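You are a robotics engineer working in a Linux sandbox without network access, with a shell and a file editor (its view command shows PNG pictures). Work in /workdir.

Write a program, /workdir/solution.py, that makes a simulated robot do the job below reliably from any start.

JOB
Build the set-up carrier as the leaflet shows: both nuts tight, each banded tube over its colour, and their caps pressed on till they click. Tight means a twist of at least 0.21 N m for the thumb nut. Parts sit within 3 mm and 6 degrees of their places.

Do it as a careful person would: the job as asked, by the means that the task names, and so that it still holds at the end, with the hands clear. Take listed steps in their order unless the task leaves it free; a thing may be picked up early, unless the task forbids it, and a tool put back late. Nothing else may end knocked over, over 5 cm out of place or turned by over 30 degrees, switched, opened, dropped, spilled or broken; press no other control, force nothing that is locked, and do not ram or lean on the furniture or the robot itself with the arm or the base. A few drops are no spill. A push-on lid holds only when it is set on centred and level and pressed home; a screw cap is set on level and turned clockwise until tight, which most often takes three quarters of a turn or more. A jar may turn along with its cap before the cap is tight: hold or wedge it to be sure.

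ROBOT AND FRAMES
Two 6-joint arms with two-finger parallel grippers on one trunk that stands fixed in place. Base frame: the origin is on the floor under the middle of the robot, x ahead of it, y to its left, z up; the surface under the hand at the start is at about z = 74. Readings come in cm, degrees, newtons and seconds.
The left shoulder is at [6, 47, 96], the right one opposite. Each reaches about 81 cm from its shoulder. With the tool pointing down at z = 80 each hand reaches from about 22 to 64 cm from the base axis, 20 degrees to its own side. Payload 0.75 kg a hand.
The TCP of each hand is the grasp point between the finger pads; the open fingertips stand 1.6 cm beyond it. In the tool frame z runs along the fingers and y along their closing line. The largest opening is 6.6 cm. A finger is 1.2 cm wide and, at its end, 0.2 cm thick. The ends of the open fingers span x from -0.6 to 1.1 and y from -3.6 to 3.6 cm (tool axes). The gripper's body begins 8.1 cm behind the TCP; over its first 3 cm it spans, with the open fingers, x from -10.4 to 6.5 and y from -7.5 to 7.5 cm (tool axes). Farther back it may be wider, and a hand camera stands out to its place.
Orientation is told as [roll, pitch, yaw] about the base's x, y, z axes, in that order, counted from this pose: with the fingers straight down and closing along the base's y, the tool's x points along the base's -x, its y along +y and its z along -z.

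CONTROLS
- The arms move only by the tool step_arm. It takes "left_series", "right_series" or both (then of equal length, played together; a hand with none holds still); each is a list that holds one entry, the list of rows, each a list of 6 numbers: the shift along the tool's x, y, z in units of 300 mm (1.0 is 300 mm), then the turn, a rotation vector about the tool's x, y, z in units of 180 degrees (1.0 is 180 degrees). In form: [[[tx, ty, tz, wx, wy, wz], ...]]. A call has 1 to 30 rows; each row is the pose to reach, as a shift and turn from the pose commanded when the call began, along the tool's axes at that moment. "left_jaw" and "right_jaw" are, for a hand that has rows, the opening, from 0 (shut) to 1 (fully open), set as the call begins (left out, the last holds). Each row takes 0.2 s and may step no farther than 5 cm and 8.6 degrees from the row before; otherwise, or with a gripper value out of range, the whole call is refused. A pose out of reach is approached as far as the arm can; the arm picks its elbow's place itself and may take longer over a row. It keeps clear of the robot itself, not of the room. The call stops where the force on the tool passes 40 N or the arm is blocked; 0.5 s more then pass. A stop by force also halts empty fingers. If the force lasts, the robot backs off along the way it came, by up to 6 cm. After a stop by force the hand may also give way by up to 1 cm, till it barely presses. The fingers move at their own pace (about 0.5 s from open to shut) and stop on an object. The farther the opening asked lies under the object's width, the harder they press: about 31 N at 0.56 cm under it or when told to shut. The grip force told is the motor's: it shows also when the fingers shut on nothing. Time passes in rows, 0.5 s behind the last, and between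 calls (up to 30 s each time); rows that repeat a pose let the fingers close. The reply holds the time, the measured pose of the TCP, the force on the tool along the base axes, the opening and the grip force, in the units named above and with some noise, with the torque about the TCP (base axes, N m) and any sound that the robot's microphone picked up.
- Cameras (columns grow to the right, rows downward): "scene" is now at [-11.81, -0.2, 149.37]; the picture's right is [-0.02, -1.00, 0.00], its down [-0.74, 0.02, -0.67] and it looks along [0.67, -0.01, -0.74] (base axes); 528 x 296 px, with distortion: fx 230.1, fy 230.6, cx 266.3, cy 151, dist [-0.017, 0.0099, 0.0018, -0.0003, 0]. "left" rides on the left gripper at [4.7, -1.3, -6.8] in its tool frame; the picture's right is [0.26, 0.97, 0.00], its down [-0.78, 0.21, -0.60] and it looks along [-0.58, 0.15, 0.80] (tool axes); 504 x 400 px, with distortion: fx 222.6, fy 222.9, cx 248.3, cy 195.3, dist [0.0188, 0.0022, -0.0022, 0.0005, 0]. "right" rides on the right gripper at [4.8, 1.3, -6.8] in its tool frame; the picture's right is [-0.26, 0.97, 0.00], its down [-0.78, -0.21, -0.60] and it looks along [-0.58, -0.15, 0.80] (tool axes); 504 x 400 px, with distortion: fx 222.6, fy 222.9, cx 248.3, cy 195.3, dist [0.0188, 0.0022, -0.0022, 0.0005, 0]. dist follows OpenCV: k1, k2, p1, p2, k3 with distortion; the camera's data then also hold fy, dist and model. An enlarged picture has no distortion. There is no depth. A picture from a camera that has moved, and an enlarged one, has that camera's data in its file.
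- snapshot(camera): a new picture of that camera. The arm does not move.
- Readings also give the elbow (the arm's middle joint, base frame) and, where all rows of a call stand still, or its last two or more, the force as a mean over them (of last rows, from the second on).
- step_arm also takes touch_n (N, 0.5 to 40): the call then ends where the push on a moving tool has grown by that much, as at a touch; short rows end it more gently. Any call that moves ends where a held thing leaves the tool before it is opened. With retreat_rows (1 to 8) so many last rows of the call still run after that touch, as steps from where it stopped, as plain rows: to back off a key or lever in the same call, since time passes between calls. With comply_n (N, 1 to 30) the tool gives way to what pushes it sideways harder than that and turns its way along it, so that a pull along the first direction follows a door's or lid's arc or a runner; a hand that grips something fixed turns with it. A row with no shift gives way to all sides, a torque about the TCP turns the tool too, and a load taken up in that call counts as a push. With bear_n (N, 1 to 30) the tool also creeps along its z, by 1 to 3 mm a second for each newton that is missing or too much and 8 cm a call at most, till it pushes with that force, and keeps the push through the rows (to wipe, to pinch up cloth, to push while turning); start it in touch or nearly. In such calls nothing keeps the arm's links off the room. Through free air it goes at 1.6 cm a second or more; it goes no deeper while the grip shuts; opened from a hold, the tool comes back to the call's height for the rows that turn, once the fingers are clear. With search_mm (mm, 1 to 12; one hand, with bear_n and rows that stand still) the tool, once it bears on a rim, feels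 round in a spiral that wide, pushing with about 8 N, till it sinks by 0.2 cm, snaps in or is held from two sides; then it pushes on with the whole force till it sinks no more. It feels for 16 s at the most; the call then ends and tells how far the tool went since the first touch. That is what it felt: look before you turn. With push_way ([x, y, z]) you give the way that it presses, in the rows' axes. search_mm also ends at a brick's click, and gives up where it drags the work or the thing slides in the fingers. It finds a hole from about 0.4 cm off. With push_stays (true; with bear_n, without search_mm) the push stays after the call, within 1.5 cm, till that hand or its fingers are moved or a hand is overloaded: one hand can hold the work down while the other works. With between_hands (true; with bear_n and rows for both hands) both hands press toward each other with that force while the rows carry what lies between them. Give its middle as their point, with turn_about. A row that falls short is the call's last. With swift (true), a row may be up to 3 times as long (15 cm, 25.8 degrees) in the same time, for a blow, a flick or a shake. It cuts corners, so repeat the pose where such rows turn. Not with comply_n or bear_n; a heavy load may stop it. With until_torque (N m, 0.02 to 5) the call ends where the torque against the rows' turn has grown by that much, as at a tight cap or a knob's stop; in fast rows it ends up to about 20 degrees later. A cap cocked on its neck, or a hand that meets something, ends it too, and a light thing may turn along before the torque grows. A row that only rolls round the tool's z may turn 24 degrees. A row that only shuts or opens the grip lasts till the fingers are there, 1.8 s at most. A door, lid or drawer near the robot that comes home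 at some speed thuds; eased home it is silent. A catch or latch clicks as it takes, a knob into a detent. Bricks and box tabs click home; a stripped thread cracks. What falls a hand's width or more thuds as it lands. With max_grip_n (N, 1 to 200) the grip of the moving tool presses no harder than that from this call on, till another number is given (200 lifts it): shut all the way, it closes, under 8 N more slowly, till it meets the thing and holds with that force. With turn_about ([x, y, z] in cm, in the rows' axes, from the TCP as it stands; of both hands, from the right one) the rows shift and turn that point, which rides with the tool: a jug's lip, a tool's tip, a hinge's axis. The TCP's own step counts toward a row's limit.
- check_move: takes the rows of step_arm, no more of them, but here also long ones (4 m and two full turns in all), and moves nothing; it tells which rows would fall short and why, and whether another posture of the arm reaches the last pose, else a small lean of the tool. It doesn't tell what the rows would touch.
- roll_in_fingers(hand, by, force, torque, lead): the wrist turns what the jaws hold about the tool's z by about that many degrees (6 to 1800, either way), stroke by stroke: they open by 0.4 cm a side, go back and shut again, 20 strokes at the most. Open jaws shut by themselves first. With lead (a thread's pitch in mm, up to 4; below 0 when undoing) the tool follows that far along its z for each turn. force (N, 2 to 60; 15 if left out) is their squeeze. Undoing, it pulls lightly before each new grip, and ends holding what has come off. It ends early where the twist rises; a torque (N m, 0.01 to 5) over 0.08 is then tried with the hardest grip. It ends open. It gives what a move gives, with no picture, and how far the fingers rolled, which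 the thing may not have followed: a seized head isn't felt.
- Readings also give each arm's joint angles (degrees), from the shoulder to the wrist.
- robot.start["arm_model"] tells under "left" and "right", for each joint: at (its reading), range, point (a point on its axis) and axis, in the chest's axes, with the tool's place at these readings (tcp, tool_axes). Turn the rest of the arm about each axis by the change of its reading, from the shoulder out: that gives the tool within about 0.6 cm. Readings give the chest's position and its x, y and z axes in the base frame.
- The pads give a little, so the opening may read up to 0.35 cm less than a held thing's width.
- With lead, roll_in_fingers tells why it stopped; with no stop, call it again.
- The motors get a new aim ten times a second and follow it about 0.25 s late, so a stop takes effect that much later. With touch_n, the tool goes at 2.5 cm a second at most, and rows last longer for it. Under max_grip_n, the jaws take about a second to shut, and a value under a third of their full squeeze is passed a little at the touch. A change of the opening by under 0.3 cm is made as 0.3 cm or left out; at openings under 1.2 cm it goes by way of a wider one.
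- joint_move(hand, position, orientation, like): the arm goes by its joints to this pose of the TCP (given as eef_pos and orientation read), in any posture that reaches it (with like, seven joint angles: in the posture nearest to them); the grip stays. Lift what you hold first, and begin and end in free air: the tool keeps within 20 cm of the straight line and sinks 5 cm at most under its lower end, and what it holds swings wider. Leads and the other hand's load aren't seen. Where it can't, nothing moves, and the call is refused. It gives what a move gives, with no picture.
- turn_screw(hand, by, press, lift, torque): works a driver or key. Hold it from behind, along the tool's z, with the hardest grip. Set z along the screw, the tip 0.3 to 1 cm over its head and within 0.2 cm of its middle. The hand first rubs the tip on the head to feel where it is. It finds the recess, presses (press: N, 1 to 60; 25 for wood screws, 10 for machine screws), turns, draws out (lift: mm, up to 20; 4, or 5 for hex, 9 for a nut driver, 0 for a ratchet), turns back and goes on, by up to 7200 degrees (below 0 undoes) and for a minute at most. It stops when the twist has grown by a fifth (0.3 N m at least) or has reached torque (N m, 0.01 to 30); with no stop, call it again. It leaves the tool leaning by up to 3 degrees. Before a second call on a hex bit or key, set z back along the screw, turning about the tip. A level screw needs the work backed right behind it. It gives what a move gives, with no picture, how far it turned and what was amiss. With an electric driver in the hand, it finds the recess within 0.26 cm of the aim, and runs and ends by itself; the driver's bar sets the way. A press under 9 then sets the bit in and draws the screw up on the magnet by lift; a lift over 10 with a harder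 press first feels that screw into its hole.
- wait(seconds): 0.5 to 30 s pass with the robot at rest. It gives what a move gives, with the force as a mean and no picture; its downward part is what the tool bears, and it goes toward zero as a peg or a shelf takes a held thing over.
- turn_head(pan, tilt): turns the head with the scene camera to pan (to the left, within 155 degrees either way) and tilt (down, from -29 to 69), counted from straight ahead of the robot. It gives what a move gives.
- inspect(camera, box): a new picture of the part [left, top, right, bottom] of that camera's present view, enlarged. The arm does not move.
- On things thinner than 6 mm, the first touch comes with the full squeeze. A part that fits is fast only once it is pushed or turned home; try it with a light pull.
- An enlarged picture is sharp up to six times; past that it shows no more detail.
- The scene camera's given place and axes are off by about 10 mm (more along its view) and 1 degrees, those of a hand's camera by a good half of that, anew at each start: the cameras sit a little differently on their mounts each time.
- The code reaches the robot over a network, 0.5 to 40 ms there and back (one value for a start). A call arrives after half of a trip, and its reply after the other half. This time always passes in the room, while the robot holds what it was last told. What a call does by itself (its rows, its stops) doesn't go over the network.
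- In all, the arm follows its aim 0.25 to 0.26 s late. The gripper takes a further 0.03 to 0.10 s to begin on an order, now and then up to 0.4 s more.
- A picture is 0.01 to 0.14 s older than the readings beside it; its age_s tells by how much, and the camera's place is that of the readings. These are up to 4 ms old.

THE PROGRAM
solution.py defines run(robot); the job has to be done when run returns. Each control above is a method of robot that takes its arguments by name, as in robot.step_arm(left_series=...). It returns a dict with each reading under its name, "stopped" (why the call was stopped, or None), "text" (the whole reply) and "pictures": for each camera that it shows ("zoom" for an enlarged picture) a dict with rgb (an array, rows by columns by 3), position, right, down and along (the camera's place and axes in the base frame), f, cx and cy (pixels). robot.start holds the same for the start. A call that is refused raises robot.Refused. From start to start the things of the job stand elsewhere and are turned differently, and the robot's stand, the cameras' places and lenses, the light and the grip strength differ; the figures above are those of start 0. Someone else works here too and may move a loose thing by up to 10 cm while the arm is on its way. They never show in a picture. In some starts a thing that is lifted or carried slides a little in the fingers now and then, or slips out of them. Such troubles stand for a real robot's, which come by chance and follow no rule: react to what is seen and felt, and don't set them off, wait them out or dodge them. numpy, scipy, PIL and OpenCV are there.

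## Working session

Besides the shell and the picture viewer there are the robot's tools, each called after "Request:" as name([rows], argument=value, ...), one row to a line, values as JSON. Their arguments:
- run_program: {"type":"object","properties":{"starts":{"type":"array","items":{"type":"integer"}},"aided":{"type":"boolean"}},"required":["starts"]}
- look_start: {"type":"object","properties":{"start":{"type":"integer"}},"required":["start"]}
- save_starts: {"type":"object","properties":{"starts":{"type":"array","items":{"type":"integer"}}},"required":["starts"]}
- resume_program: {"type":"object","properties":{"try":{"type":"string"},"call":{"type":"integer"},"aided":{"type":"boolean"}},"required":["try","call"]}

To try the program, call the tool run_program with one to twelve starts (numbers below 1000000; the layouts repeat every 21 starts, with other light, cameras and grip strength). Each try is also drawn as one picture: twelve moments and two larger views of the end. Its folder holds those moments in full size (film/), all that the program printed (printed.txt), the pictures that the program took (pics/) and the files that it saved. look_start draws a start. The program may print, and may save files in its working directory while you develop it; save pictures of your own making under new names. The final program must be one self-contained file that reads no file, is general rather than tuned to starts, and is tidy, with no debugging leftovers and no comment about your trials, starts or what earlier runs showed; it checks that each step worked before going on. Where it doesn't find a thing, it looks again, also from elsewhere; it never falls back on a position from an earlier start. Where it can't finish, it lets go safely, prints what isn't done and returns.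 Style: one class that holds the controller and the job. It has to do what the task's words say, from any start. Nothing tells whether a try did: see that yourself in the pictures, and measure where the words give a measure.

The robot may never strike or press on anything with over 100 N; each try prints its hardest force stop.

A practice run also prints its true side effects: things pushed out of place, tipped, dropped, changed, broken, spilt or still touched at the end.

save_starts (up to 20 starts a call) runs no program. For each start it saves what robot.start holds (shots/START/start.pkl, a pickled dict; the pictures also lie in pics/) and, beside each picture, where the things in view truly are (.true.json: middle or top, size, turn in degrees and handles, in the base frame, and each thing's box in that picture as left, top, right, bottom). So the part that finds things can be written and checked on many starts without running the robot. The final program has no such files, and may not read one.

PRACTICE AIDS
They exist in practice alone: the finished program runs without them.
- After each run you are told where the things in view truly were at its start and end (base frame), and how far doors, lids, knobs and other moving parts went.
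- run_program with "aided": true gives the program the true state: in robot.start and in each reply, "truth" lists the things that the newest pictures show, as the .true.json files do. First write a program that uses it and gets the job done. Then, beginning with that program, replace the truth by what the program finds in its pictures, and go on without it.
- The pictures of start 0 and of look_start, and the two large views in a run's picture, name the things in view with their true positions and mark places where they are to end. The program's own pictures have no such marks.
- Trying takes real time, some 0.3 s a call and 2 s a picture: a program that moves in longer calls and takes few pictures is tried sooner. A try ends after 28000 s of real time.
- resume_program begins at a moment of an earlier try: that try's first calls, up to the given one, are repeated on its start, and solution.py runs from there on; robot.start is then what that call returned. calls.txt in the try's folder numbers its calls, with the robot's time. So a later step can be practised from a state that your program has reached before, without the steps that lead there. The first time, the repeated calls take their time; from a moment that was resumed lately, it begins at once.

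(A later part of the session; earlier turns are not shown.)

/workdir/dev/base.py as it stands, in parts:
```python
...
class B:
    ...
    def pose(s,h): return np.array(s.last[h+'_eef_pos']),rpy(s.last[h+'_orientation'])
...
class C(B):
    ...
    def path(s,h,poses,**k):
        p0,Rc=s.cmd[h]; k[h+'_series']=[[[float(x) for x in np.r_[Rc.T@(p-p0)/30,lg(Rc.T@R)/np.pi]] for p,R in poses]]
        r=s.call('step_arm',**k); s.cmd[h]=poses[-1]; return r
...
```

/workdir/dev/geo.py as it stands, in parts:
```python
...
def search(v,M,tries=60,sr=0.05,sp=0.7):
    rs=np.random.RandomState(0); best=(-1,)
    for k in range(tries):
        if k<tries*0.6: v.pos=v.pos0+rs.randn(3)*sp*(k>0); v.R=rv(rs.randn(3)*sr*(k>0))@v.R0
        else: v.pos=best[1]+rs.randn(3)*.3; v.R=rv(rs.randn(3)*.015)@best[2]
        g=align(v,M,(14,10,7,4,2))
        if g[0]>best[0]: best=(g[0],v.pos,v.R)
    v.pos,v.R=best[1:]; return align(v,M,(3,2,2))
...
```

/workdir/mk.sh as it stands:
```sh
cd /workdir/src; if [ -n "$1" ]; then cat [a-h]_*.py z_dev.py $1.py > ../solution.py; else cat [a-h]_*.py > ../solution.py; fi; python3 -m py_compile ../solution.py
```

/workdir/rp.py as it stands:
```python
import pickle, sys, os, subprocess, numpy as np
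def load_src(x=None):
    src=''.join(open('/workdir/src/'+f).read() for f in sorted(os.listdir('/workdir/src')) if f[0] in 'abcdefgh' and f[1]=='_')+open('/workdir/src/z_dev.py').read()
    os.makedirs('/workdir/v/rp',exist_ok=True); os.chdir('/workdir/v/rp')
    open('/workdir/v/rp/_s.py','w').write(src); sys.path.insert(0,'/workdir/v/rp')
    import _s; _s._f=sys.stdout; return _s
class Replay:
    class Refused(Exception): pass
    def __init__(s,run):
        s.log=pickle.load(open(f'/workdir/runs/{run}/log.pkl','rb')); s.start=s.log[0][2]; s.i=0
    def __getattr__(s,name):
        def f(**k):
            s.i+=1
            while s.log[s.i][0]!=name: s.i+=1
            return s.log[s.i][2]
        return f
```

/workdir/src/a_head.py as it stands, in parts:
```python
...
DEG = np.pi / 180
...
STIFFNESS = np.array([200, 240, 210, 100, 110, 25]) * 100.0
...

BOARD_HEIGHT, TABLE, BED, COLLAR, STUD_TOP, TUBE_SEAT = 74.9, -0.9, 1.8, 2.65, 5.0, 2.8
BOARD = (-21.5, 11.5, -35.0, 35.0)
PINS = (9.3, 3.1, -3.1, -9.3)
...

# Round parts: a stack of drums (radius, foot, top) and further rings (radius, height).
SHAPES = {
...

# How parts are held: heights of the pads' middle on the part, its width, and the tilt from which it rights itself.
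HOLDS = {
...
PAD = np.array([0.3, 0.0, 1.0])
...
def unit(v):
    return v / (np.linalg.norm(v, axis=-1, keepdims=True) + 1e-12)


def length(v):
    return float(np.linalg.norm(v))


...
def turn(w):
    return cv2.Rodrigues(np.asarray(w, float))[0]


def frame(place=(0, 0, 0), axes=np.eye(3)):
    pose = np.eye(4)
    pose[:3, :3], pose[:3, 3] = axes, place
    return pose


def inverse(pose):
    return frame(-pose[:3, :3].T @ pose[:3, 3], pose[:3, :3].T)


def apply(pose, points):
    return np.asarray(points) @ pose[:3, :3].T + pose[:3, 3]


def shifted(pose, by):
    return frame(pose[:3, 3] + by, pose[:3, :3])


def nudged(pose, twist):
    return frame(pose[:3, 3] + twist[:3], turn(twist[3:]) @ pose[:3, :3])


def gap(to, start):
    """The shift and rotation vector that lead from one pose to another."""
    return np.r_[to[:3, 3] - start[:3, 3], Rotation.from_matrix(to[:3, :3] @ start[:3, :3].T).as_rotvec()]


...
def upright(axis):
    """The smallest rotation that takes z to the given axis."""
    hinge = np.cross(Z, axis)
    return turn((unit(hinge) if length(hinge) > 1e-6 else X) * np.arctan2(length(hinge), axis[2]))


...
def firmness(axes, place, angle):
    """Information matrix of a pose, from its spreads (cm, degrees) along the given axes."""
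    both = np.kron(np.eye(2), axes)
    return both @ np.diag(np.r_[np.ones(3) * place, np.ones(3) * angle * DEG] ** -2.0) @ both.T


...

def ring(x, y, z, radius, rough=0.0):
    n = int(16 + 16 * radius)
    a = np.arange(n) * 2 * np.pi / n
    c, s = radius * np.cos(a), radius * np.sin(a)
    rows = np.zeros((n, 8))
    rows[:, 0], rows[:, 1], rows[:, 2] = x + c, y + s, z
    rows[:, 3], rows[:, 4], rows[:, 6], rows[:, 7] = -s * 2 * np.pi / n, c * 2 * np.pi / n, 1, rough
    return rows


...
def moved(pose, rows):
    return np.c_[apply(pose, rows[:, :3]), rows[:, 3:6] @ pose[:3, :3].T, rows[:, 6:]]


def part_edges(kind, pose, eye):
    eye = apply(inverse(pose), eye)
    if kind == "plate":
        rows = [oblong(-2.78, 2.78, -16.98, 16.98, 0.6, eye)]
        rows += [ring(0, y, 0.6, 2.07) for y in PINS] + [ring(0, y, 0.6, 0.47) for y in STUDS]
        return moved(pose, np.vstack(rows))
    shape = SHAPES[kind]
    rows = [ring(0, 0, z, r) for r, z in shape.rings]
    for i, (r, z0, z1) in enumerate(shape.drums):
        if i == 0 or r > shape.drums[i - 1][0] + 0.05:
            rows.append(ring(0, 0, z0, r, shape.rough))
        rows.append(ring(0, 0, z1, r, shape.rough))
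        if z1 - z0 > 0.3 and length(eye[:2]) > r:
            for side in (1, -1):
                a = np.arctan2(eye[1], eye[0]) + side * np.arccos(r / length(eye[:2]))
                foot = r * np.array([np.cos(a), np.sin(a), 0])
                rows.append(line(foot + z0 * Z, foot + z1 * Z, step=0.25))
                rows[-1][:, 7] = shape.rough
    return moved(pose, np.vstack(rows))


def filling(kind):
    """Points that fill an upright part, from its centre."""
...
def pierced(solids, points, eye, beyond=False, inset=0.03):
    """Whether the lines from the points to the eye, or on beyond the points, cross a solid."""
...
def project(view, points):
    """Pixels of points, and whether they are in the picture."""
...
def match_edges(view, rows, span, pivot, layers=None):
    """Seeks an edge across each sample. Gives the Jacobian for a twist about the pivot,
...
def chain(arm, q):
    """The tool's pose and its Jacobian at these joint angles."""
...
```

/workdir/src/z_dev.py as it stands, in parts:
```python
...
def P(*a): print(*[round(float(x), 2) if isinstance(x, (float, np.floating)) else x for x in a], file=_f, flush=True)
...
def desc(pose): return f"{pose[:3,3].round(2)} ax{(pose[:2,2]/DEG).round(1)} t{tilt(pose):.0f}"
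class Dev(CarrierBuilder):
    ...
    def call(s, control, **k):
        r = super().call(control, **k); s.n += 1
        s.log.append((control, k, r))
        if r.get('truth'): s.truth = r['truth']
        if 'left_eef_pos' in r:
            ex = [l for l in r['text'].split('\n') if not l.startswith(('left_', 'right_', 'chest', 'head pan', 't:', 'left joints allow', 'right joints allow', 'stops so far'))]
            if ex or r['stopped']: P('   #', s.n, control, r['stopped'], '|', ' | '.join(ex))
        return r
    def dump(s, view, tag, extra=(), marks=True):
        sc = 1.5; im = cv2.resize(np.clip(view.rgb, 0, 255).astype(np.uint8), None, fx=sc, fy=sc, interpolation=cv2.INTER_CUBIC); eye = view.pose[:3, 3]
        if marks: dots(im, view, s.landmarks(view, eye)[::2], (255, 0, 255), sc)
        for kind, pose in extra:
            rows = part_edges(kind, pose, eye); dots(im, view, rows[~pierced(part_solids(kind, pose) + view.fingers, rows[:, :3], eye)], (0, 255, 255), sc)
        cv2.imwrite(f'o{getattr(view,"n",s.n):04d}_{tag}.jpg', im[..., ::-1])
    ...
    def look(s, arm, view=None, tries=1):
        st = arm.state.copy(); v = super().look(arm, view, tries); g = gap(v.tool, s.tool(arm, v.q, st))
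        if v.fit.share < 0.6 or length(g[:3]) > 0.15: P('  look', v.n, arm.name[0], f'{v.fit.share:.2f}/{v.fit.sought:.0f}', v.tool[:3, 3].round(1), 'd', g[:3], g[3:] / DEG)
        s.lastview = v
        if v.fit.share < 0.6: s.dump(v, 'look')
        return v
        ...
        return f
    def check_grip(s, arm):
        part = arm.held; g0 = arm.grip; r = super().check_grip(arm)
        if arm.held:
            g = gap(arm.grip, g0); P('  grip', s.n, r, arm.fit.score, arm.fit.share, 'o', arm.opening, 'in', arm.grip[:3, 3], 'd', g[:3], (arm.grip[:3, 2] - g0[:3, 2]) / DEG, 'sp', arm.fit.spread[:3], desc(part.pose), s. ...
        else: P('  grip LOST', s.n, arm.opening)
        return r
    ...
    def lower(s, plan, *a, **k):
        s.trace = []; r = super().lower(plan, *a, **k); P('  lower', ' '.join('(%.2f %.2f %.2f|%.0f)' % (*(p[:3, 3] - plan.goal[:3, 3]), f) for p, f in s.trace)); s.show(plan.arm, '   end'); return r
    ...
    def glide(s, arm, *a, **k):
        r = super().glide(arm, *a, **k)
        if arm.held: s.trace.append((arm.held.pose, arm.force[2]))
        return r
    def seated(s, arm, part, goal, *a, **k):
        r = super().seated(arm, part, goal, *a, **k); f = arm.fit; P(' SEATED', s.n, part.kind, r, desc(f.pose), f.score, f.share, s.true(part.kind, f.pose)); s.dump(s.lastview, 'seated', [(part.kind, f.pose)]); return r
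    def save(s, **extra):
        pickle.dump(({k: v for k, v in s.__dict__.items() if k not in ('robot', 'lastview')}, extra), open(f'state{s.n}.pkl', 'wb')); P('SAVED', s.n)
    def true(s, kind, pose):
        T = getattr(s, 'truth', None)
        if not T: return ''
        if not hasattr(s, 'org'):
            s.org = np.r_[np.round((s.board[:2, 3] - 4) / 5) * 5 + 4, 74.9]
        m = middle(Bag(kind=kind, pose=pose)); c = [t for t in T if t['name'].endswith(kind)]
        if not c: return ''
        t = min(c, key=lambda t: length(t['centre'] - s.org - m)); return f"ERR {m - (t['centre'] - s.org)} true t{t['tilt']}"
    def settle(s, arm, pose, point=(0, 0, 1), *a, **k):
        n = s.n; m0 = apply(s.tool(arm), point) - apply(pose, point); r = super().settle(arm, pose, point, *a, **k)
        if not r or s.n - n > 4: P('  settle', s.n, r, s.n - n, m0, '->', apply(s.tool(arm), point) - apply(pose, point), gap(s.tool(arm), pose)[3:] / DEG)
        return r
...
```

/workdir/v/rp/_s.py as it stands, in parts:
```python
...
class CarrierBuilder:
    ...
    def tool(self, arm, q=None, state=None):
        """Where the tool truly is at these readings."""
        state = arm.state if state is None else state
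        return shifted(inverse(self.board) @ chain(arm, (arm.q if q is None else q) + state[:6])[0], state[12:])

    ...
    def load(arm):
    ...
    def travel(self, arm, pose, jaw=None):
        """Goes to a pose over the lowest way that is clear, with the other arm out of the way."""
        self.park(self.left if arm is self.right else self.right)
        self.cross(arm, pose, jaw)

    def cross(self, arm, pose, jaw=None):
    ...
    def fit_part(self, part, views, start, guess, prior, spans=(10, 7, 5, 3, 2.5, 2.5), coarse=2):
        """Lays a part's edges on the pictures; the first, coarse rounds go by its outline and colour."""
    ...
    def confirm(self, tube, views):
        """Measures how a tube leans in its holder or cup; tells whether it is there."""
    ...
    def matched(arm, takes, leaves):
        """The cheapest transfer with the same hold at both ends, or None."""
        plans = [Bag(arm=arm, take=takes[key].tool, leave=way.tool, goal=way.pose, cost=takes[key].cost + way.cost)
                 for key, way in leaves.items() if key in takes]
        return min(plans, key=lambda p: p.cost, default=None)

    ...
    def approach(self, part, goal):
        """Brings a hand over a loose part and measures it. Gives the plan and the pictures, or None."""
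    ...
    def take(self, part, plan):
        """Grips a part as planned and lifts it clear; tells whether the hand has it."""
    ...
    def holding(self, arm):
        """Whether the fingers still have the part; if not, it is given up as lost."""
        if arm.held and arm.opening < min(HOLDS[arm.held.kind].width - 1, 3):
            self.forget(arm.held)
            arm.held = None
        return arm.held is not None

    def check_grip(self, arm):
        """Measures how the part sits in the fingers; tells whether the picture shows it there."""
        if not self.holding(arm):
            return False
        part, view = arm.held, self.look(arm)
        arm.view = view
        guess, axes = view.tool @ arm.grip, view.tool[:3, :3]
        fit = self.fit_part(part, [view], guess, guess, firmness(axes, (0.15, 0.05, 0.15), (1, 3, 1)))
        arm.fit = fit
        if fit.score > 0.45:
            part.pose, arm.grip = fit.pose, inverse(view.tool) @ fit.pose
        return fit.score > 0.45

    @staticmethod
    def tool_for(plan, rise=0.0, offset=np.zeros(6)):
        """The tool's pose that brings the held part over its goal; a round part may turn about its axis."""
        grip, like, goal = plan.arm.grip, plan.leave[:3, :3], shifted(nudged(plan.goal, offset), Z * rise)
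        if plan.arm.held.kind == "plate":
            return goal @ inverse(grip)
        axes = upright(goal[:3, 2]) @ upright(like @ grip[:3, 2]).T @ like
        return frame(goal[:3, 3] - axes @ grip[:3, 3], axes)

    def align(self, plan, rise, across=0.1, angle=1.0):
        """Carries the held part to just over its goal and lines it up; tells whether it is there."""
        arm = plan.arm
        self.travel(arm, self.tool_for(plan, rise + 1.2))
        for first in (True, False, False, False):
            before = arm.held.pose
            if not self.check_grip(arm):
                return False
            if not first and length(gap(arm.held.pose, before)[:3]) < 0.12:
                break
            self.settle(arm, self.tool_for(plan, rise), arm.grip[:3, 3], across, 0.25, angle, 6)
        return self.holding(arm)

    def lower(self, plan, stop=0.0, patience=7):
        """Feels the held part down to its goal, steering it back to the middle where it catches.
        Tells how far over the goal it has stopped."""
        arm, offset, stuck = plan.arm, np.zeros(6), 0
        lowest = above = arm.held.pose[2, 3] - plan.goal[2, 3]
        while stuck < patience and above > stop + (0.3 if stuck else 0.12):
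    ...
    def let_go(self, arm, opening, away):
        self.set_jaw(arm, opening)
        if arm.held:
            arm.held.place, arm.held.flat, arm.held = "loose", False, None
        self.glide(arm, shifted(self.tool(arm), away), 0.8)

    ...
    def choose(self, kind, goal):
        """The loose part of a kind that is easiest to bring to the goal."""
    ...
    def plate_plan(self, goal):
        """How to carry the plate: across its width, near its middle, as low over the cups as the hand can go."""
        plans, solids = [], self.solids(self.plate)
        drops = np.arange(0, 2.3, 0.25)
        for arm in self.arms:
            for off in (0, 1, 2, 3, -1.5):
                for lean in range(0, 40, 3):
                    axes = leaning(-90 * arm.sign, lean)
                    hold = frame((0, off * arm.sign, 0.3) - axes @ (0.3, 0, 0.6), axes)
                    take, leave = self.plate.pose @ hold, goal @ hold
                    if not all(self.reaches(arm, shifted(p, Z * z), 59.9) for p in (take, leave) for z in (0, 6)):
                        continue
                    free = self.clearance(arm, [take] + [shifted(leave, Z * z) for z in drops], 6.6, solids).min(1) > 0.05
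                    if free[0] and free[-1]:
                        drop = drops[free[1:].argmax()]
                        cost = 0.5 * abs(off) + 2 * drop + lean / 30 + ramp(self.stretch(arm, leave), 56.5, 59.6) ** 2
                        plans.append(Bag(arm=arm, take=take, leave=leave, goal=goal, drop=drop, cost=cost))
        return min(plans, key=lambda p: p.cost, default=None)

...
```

View /workdir/v/a.png

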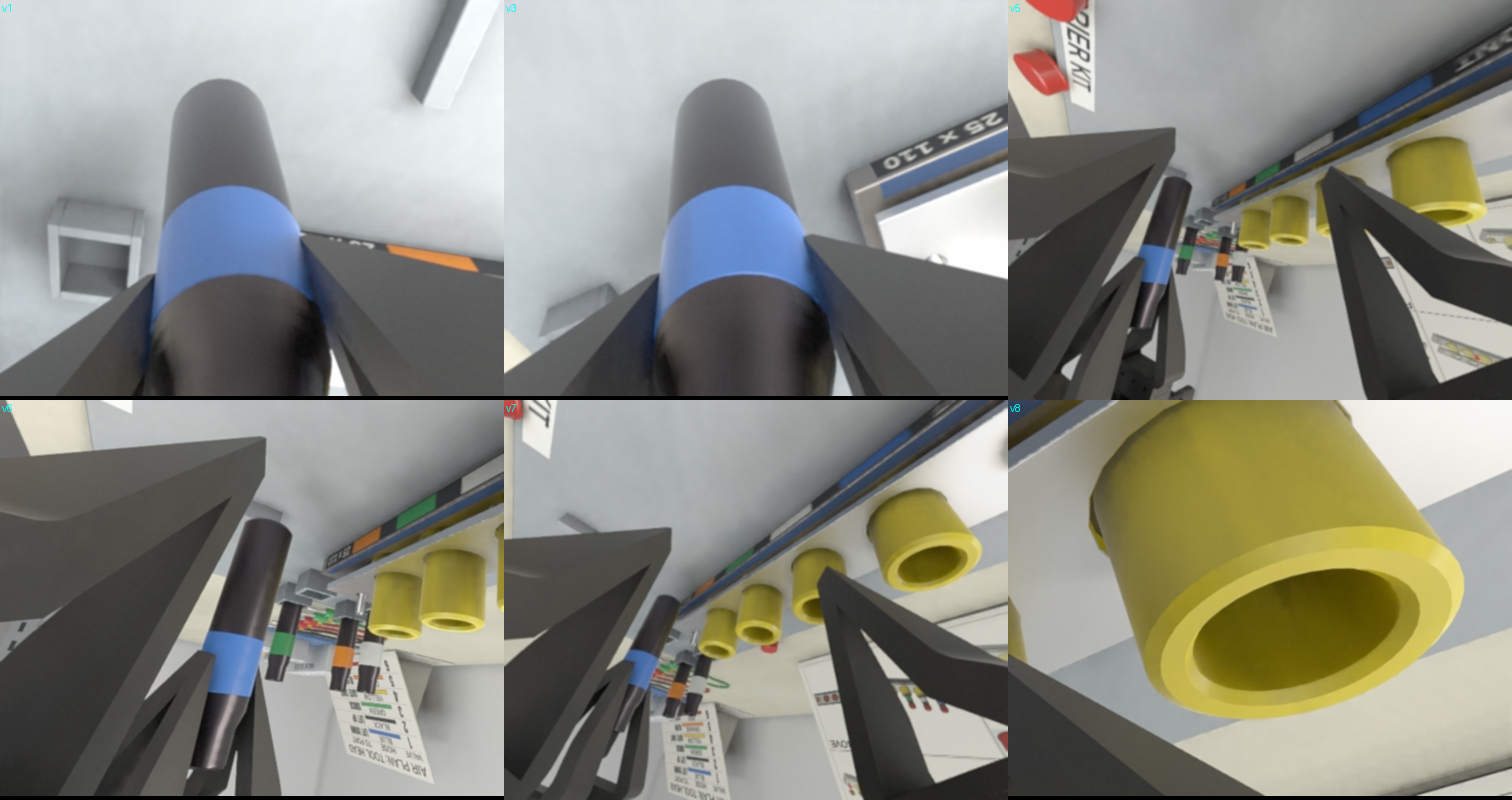

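```bash
cd /workdir && cat > dev/k3.py <<'EOF'
import sys,re,pickle; sys.path.insert(0,'/workdir')
from rp import *
S=load_src(); from _s import *
V=pickle.load(open('/workdir/runs/017_start4/V.pkl','rb'))
names=['foot','b0','b1','sh','nk','R','Rb','Rn','Ri']
p=np.array([0.1,5.75,8.25,8.6,9.8,1.25,1.26,1.03,0.93])
def edges(p,pose,eye):
    e=apply(inverse(pose),eye); foot,b0,b1,sh,nk,R,Rb,Rn,Ri=p; out=[]
    a0=np.arctan2(e[1],e[0])
    def arc(z,r,lo,hi):
        a=a0+np.linspace(lo,hi,20)*DEG; rows=np.zeros((20,8)); rows[:,0]=r*np.cos(a); rows[:,1]=r*np.sin(a); rows[:,2]=z; st=(hi-lo)*DEG/20; rows[:,3]=-rows[:,1]*st; rows[:,4]=rows[:,0]*st; rows[:,6]=1; return rows
    def sides(r,z0,z1):
        o=[]
        for s in (1,-1):
            a=a0+s*np.arccos(r/length(e[:2])); rows=np.zeros((10,8)); rows[:,:2]=r*np.cos(a),r*np.sin(a); rows[:,2]=np.linspace(z0,z1,10); rows[:,5]=(z1-z0)/10; rows[:,6]=1; o.append(rows)
        return np.vstack(o)
    out=[arc(foot,R,-65,65),arc(b0,Rb,-65,65),arc(b1,Rb,-55,55),arc(11,Ri,-90,90),arc(11,Ri,90,270),arc(11,Rn,110,250),sides(R,0.4,5.5),sides(Rn,10.0,10.8)]
    return moved(pose,np.vstack(out))
idx=[0,1,2,3,4,5,6]; poses=[V[i][1] for i in idx]
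free=[0,1,2,7,8]
for it,span in enumerate((10,7,5,4,3,2.5,2.5,2,2,2)):
    n=len(idx)*6+len(free); H=np.eye(n)*1e-2; g=np.zeros(n); H[-len(free):,-len(free):]+=np.eye(len(free))*(1e6 if it<4 else 1)
    res=[]
    for k,i in enumerate(idx):
        v=V[i][0]; eye=v.pose[:3,3]; rows=edges(p,poses[k],eye); ok=project(v,rows[:,:3])[1]&~pierced(v.fingers,rows[:,:3],eye); grp=np.arange(len(rows))//20
        ok&=(grp!=4)
        if i>4: ok&=(grp!=3)&(grp!=7)&(grp!=5)
        m=match_edges(v,rows[ok],span,poses[k][:3,3]); J=np.zeros((ok.sum(),n)); J[:,6*k:6*k+6]=m[:,:6]
        for j,f in enumerate(free):
            dp=p.copy(); dp[f]+=1e-3; J[:,len(idx)*6+j]=((edges(dp,poses[k],eye)-rows)[ok,:3]/1e-3*m[:,:3]).sum(1)
        w=m[:,9]/(1+(m[:,6]/(0.3*span))**2); H+=J.T@(J*w[:,None]); g+=J.T@(w*m[:,6])
        res.append([np.median(m[grp[ok]==G,6]) if (grp[ok]==G).any() else np.nan for G in range(8)])
    x=np.linalg.solve(H,g)
    for k in range(len(idx)): poses[k]=nudged(poses[k],x[6*k:6*k+6])
    p[free]+=x[-len(free):]
print(dict(zip(names,p.round(3)))); print(np.array(res)); print(np.sqrt(np.diag(np.linalg.inv(H)))[-len(free):])
for k,i in enumerate(idx): print(i,desc(poses[k]),desc(V[i][1]))
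EOF
python3 dev/k3.py
```

```text
{'foot': np.float64(-0.133), 'b0': np.float64(5.691), 'b1': np.float64(8.178), 'sh': np.float64(8.6), 'nk': np.float64(9.8), 'R': np.float64(1.25), 'Rb': np.float64(1.26), 'Rn': np.float64(0.954), 'Ri': np.float64(0.858)}
[[ 0.1  -0.39  0.3   0.52   nan  0.19  0.07 -0.37]
 [-0.02  0.02  0.01   nan   nan   nan -0.03   nan]
 [ 0.05 -1.54 -0.03  0.46   nan  0.23 -0.01  1.08]
 [ 0.04 -0.14  0.09   nan   nan   nan -0.07   nan]
 [ 0.03 -0.13 -0.11 -0.16   nan  0.44 -0.2   0.02]
 [-0.09  0.09  0.07   nan   nan   nan  0.03   nan]
 [-0.31  0.08 -0.12   nan   nan   nan -0.03   nan]]
[0.07 0.05 0.05 0.01 0.02]
0 [ -8.99 -19.93   5.72] ax[-0.7 -0.5] t1 [ -9.23 -20.03   5.67] ax[1.1 0.5] t1
1 [ -9.01 -19.95   5.85] ax[-1.  -0.4] t1 [ -9.23 -20.03   5.67] ax[1.1 0.5] t1
2 [ -8.98 -20.29   5.61] ax[ 0.1 -1.5] t1 [ -9.27 -20.26   5.62] ax[ 1.5 -0.1] t1
3 [ -9.04 -20.32   5.78] ax[-0.7  0.5] t1 [ -9.27 -20.26   5.62] ax[ 1.5 -0.1] t1
4 [-12.1   -4.09   4.67] ax[ 1.7 -0.3] t2 [-12.19  -4.33   4.55] ax[0.6 1.2] t1
5 [-11.35  -5.54   4.58] ax[-0.2  0.5] t1 [-11.49  -5.14   4.51] ax[0.9 1.5] t2
6 [-11.37  -5.49   4.62] ax[ 0.1 -0.1] t0 [-11.49  -5.14   4.51] ax[0.9 1.5] t2
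```

```bash
cd /workdir && cat > ed.py <<'EOF'
def sub(f,a,b,n=1):
    s=open(f).read(); assert s.count(a)>=1,(f,a); open(f,'w').write(s.replace(a,b) if n==0 else s.replace(a,b,n))
def method(f,name,new):
    import re
    s=open(f).read(); m=re.search(r'(    @staticmethod\n)?    def '+name+r'\(.*?(?=\n\n    (def |@|# ----)|\Z)',s,re.S); assert m,(f,name)
    t=s[:m.start()]+new.strip('\n')+s[m.end():]
    open(f,'w').write(t if t.endswith('\n') else t+'\n')
A,B,C,D,E=['/workdir/src/'+n+'.py' for n in ('a_head','b_core','c_parts','d_grasp','e_job')]; ZD='/workdir/src/z_dev.py'
EOF
python3 - <<'EOF'
import sys; sys.path.insert(0,'/workdir')
from ed import *
s=open(A).read(); i=s.index('# Round parts'); j=s.index('# How parts are held')
s=s[:i]+'''# Round parts: a stack of drums (radius, foot, top), further rings (radius, height, weight),
# the drum that stands for a taper and shows no edges, and the roughness of the outline.
SHAPES = {
    "cup": Bag(drums=((2.5, 0, 0.6), (2.0, 0.6, 5.3), (1.8, 5.3, 5.5)),
               rings=((1.3, 5.3, 1), (1.5, 5.5, 0.3), (1.8, 5.5, 0.3)), taper=2, rough=0.0),
    "nut": Bag(drums=((1.44, 0.3, 1.6),), rings=((0.43, 1.6, 1),), taper=None, rough=0.08),
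    "cap": Bag(drums=((1.4, 0, 0.2), (1.33, 0.2, 1.28), (1.22, 1.28, 1.4)), rings=(), taper=None, rough=0.0),
    "tube": Bag(drums=((1.245, 0, 5.75), (1.255, 5.75, 8.25), (1.1, 8.25, 9.7), (0.95, 9.7, 11.0)),
                rings=((0.85, 11.0, 1),), taper=2, rough=0.0),
    "pin": Bag(drums=((0.7, 0, 0.5), (0.5, 0.5, 0.7)), rings=(), taper=None, rough=0.0),
    "stud": Bag(drums=((1.2, 0, 0.85), (0.4, 0.85, 3.12)), rings=(), taper=None, rough=0.0),
}

'''+s[j:]
open(A,'w').write(s)
sub(A,'''    rows = [ring(0, 0, z, r) for r, z in shape.rings]
    for i, (r, z0, z1) in enumerate(shape.drums):
''','''    rows = [ring(0, 0, z, r, weight=weight) for r, z, weight in shape.rings]
    for i, (r, z0, z1) in enumerate(shape.drums):
        if i == shape.taper:
            continue
''')
sub(A,'''                rows[-1][:, 7] = shape.rough
    return moved(pose, np.vstack(rows))''','''                rows[-1][:, 7] = shape.rough
    rows = np.vstack(rows)
    if kind == "tube":  # Its thin rim shows the inner edge on the near side and the outer edge on the far side.
        rows = rows[(rows[:, 2] < 11) | ((np.hypot(*rows[:, :2].T) < 0.9) == (rows[:, :2] @ unit(eye[:2]) > 0.1))]
    return moved(pose, rows)''')
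sub(A,"def ring(x, y, z, radius, rough=0.0):","def ring(x, y, z, radius, rough=0.0, weight=1.0):")
sub(A,"c * 2 * np.pi / n, 1, rough","c * 2 * np.pi / n, weight, rough")
EOF
cat > dev/k4.py <<'EOF'
import sys,re,pickle; sys.path.insert(0,'/workdir')
from rp import *
S=load_src(); from _s import *
log=pickle.load(open('/workdir/runs/016_start4/log.pkl','rb'))
st,_=pickle.load(open('/workdir/runs/016_start4/state303.pkl','rb'))
d=Dev.__new__(Dev); d.__dict__.update(st); a=d.right; tube=a.held
class R:
    def snapshot(s,**k): return log[s.i-258][2]
d.robot=R()
g0=frame((1.54,0.08,8.25),upright(unit(np.array([0.3-1.54,-0.08,1-8.25]))))
for n in (290,293,295,299,303,311):
    d.robot.i=n; d.n=n-1; a.grip=g0; v=d.look(a); guess=v.tool@g0
    for spans in ((10,7,5,3,2.5,2.5),(4,3,2.5,2,2)):
        f=d.fit_part(tube,[v],guess,guess,firmness(v.tool[:3,:3],(0.15,0.05,0.15),(1,3,1)),spans); g=inverse(v.tool)@f.pose
        print(n,round(v.fit.share,2),round(f.share,2),g[:3,3],apply(g,Z*11),desc(f.pose),d.true('tube',f.pose))
EOF
python3 dev/k4.py
```

```text
  look 290 r 0.11/415 [ 0.3 -9.1 16.2] d [0. 0. 0.] [0. 0. 0.]
290 0.11 0.64 [1.52 0.1  8.19] [-0.1  -0.06 -2.69] [ 0.51 -8.89  7.84] ax[-3.1 -2.9] t4 ERR [ 1.61 14.43  7.73] true t1
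290 0.11 0.56 [1.53 0.1  8.19] [-0.11 -0.06 -2.69] [ 0.51 -8.9   7.84] ax[-3.1 -2.8] t4 ERR [ 1.61 14.44  7.72] true t1
  look 293 r 0.35/414 [ 0.3 -9.1 16.2] d [0. 0. 0.] [0. 0. 0.]
293 0.35 0.81 [1.49 0.09 8.19] [-0.09 -0.06 -2.7 ] [ 0.54 -8.88  7.85] ax[-3.4 -3. ] t4 ERR [ 0.22  0.14 -1.07] true t1
293 0.35 0.77 [1.5  0.09 8.18] [-0.09 -0.06 -2.7 ] [ 0.54 -8.88  7.85] ax[-3.3 -3. ] t4 ERR [ 0.22  0.14 -1.06] true t1
  look 295 r 0.25/414 [ 0.3 -9.1 16.2] d [0. 0. 0.] [0. 0. 0.]
295 0.25 0.76 [1.49 0.09 8.19] [-0.09 -0.06 -2.7 ] [ 0.54 -8.88  7.85] ax[-3.4 -3. ] t4 ERR [0.22 0.14 0.24] true t0
295 0.25 0.71 [1.5  0.09 8.18] [-0.09 -0.05 -2.7 ] [ 0.54 -8.88  7.85] ax[-3.4 -2.9] t4 ERR [0.22 0.14 0.24] true t0
  look 299 r 0.56/426 [ 0.2 -9.2 15.9] d [-0.12 -0.12 -0.27] [-0.54  1.11  0.24]
299 0.56 0.76 [1.5  0.06 8.19] [-0.1  -0.05 -2.7 ] [ 0.27 -9.1   7.58] ax[-2.3 -2.2] t3 ERR [ 0.05 -0.02 -0.03] true t3
299 0.56 0.72 [1.5  0.06 8.19] [-0.1  -0.05 -2.7 ] [ 0.27 -9.1   7.58] ax[-2.3 -2.2] t3 ERR [ 0.05 -0.02 -0.03] true t3
  look 303 r 0.63/331 [ 0.5 -9.  16.2] d [0.32 0.25 0.35] [0.33 0.37 0.39]
303 0.63 0.79 [ 1.55 -0.02  8.04] [-0.07 -0.   -2.84] [ 0.52 -8.92  8.06] ax[-2.2 -2. ] t3 ERR [ 0.11 -0.01  0.25] true t4
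303 0.63 0.75 [ 1.55 -0.02  8.04] [-0.07 -0.   -2.84] [ 0.52 -8.92  8.06] ax[-2.2 -2. ] t3 ERR [ 0.11 -0.01  0.25] true t4
  look 311 r 0.61/427 [-0.3 -9.6 15.5] d [-0.82 -0.65 -0.74] [-2.57 -3.07 -1.78]
311 0.61 0.47 [1.46 0.18 8.08] [-0.08  0.03 -2.81] [ 0.1  -9.72  7.31] ax[-5.1 -0.3] t5 ERR [-0.5  -0.55  0.09] true t6
311 0.61 0.41 [1.45 0.19 8.08] [-0.07  0.03 -2.81] [ 0.1  -9.71  7.31] ax[-5.2 -0.3] t5 ERR [-0.5  -0.54  0.09] true t6
```

```bash
cd /workdir && python3 - <<'EOF'
import sys; sys.path.insert(0,'/workdir')
from ed import *
method(D,'check_grip','''
    def check_grip(self, arm):
        """Measures how the part sits in the fingers; gives the picture if it shows the part there."""
        if not self.holding(arm):
            return None
        part, view = arm.held, self.look(arm)
        guess, axes = view.tool @ arm.grip, view.tool[:3, :3]
        fit = self.fit_part(part, [view], guess, guess, firmness(axes, (0.15, 0.05, 0.15), (1, 3, 1)))
        if fit.score < 0.68 or length(gap(fit.pose, guess)[:3]) > 0.2:
            pad = view.tool @ frame(PAD)
            slides = (0, 0.7, 1.4, 2.1, 2.8) if part.kind == "tube" else (-0.3, 0, 0.4, 0.8)
            starts = [shifted(pad @ frame(axes=turn(Y * swing * DEG)) @ inverse(pad) @ guess, -Z * slide)
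                      for slide in slides for swing in ((0, 5, -5) if part.kind in ("tube", "plate") else (0, 15, -15))]
            fits = [self.fit_part(part, [view], s, s, firmness(axes, (0.4, 0.05, 0.4), (2, 10, 2))) for s in starts]
            fit = max([fit] + fits, key=lambda f: f.score + 0.06 * (f is fit))
        arm.fit = fit
        if fit.score < 0.45:
            return None
        part.pose, arm.grip = fit.pose, inverse(view.tool) @ fit.pose
        return view
''')
method(D,'align','''
    def align(self, plan, rise, across=0.1, angle=1.0):
        """Carries the held part to just over its goal and lines it up; tells whether it is there."""
        arm, miss = plan.arm, None
        self.travel(arm, self.tool_for(plan, rise + 1.2))
        for _ in range(4):
            view = self.check_grip(arm)
            if not view:
                return False
            if plan.onto and self.confirm(plan.onto, [view]):
                plan.goal = plan.onto.pose @ frame(Z * CAP_SEAT)
            if miss is not None and length(gap(plan.goal, arm.held.pose)[:3] - miss) < 0.12:
                break
            self.settle(arm, self.tool_for(plan, rise), arm.grip[:3, 3], across, 0.25, angle, 6)
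            if self.holding(arm):
                miss = gap(plan.goal, arm.held.pose)[:3]
        return self.holding(arm)
''')
sub(D,"goal=way.pose, cost=takes[key].cost + way.cost)\n                 for key","goal=way.pose, onto=None,\n                     cost=takes[key].cost + way.cost) for key")
sub(E,"goal=goal, drop=drop,","goal=goal, onto=None, drop=drop,")
sub(A,"STUD_TOP, TUBE_SEAT = 74.9, -0.9, 1.8, 2.65, 5.0, 2.8","STUD_TOP, TUBE_SEAT, CAP_SEAT = 74.9, -0.9, 1.8, 2.65, 5.0, 2.8, 9.8")
sub(B,'''    @staticmethod
    def clearance(''','''    def press(self, arm, point, force=30):
        """Bears straight down at a point of the tool, through the joints' give, till it clicks or has that force."""
        pose, jac = chain(arm, arm.q)
        give = -(jac[2] + np.cross(jac[3:].T, pose[:3, :3] @ point)[:, 2]) / STIFFNESS
        self.heard, rest, start = "", arm.command, apply(pose, point)
        for push in range(4, force + 9, 4):
            if not self.play(arm, [rest + give * (push - 2)] + [rest + give * push] * 2):
                return "click" in self.heard
            stray = length((apply(chain(arm, arm.q)[0], point) - start)[:2])
            if "click" in self.heard or arm.force[2] > force or stray > 0.6:
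                break
        self.play(arm, [rest + give * push * share for share in (0.75, 0.5, 0.25, 0)])
        return "click" in self.heard

    @staticmethod
    def clearance(''')
sub(ZD,"P('  grip', s.n, r,","P('  grip', s.n, bool(r),")
sub(ZD,"    def save(s,","""    def confirm(s, tube, views):
        r = super().confirm(tube, views); P('  confirm', s.n, r, s.fit.share, desc(s.fit.pose), 'top', apply(tube.pose, Z * 11), s.true('tube', s.fit.pose)); s.dump(views[-1], 'tube', [('tube', s.fit.pose)]); return r
    pressing = None
    def press(s, arm, point, *a, **k):
        s.pressing = (point, apply(s.tool(arm), point), []); r = super().press(arm, point, *a, **k); P('  press', s.n, r, ' '.join(s.pressing[2])); s.pressing = None; return r
    def play(s, arm, *a, **k):
        r = super().play(arm, *a, **k)
        if s.pressing: s.pressing[2].append('(%.2f %.2f %.2f|%.0f)' % (*(apply(s.tool(arm), s.pressing[0]) - s.pressing[1]), arm.force[2]))
        return r
    def save(s,""")
EOF
cat > src/x7.py <<'EOF'
RESUME=['014_start4/state258.pkl']
def main(d):
    a=d.left; d.plate.place='set'
    for p in d.parts:
        if p.kind=='nut' and p.pose[2,3]>2: p.place='set'
    d.call('wait',seconds=0.5)
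    d.glide(a,shifted(d.tool(a),Z*4))
    for tube,y in ((d.tubes[0],PINS[1]),(d.tubes[1],PINS[3])):
        goal=frame((0,y,TUBE_SEAT))
        plan=d.approach(tube,goal); a=plan.arm
        P(d.take(tube,plan))
        d.align(plan,4.9,0.08,0.7)
        ab=d.lower(plan,-0.8,6); P('above',ab); d.check_grip(a)
        if ab>2: return
        d.let_go(a,3.9,Z*5.5); goal=shifted(plan.goal,Z*ab); d.seated(a,tube,goal); P([t for t in d.truth if 'tube' in t['name']]); d.save()
        goal=tube.pose@frame(Z*CAP_SEAT)
        cap=d.choose('cap',goal); plan=d.approach(cap,goal); a=plan.arm; P(d.take(cap,plan)); plan.onto=tube
        d.align(plan,1.6,0.07); P('above',d.lower(plan,0,3)); d.check_grip(a); P([t for t in d.truth if 'cap' in t['name']])
        d.press(a,a.grip[:3,3]); d.check_grip(a); P([t for t in d.truth if 'cap' in t['name']])
        d.let_go(a,3.9,Z*3); d.seated(a,cap,plan.goal); P([t for t in d.truth if 'cap' in t['name']]); d.save()
EOF
sh mk.sh x7
```

```text
(no output)
```

Request:
resume_program(try="014_start4", call=258, aided=true)

```text
start 4: the program ran to its end; ended at 663 s after 166 calls; force stops 0; side effects: none; picture: runs/018_start4/film.png
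truly, at the start (base frame, cm): short yellow cup middle [67.7, 30.5, 77.2], turned -95.0 degrees; short yellow cup middle [60.0, 30.0, 77.6], turned -90.0 degrees; short yellow cup middle [64.5, -5.1, 77.6], turned -76.0 degrees; short yellow cup middle [45.1, 32.7, 77.6], turned 103.0 degrees; keeper plate middle [40.5, -1.0, 76.6], turned -90.0 degrees; blue-banded master tube middle [52.5, -24.5, 80.4], turned -90.0 degrees; white-banded master tube middle [60.5, -24.5, 80.4], turned -90.0 degrees; green-banded master tube middle [52.5, -31.5, 80.4], turned -90.0 degrees; orange-banded master tube middle [60.5, -31.5, 80.4], turned -90.0 degrees; thumb nut middle [35.0, 28.3, 75.7], turned 61.0 degrees; thumb nut middle [52.2, 24.0, 75.7], turned 51.0 degrees; small red cap middle [33.1, 1.6, 75.6], turned 29.0 degrees; small red cap middle [31.8, -36.8, 75.2], turned -65.0 degrees; small red cap middle [31.8, -6.0, 75.3], turned -120.0 degrees; small red cap middle [65.2, -14.1, 75.6], turned -84.0 degrees; black hose plug middle [60.6, -63.1, 74.7], turned -90.0 degrees
truly, at the end (base frame, cm): short yellow cup middle [54.0, -4.1, 79.4], turned -109.0 degrees; short yellow cup middle [54.0, 2.1, 79.4], turned -116.0 degrees; short yellow cup middle [54.0, -10.3, 79.4], turned -88.0 degrees; short yellow cup middle [54.0, 8.3, 79.4], turned 84.0 degrees; keeper plate middle [54.0, -1.1, 77.8], turned -90.0 degrees; blue-banded master tube middle [53.9, 2.0, 83.0], turned -69.0 degrees; white-banded master tube middle [60.5, -24.5, 80.4], turned -90.0 degrees; green-banded master tube middle [54.0, -10.3, 83.0], turned -71.0 degrees; orange-banded master tube middle [60.5, -31.5, 80.4], turned -90.0 degrees; thumb nut middle [35.0, 28.3, 75.7], turned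 61.0 degrees; thumb nut middle [54.0, 14.5, 78.9], turned 176.0 degrees; small red cap middle [53.9, 2.0, 88.2], turned 61.0 degrees; small red cap middle [45.8, -11.0, 76.3], turned -78.0 degrees; small red cap middle [31.7, -6.0, 75.3], turned -120.0 degrees; small red cap middle [65.2, -14.1, 75.6], turned -84.0 degrees; set-up carrier middle [54.0, -1.0, 77.4], turned -90.0 degrees
truly, parts that move: brown mailer right inner wall turns from 90 (shut) to 0 (open) degrees: 0 at the start, 0 to 0 on the way, 0 at the end
```

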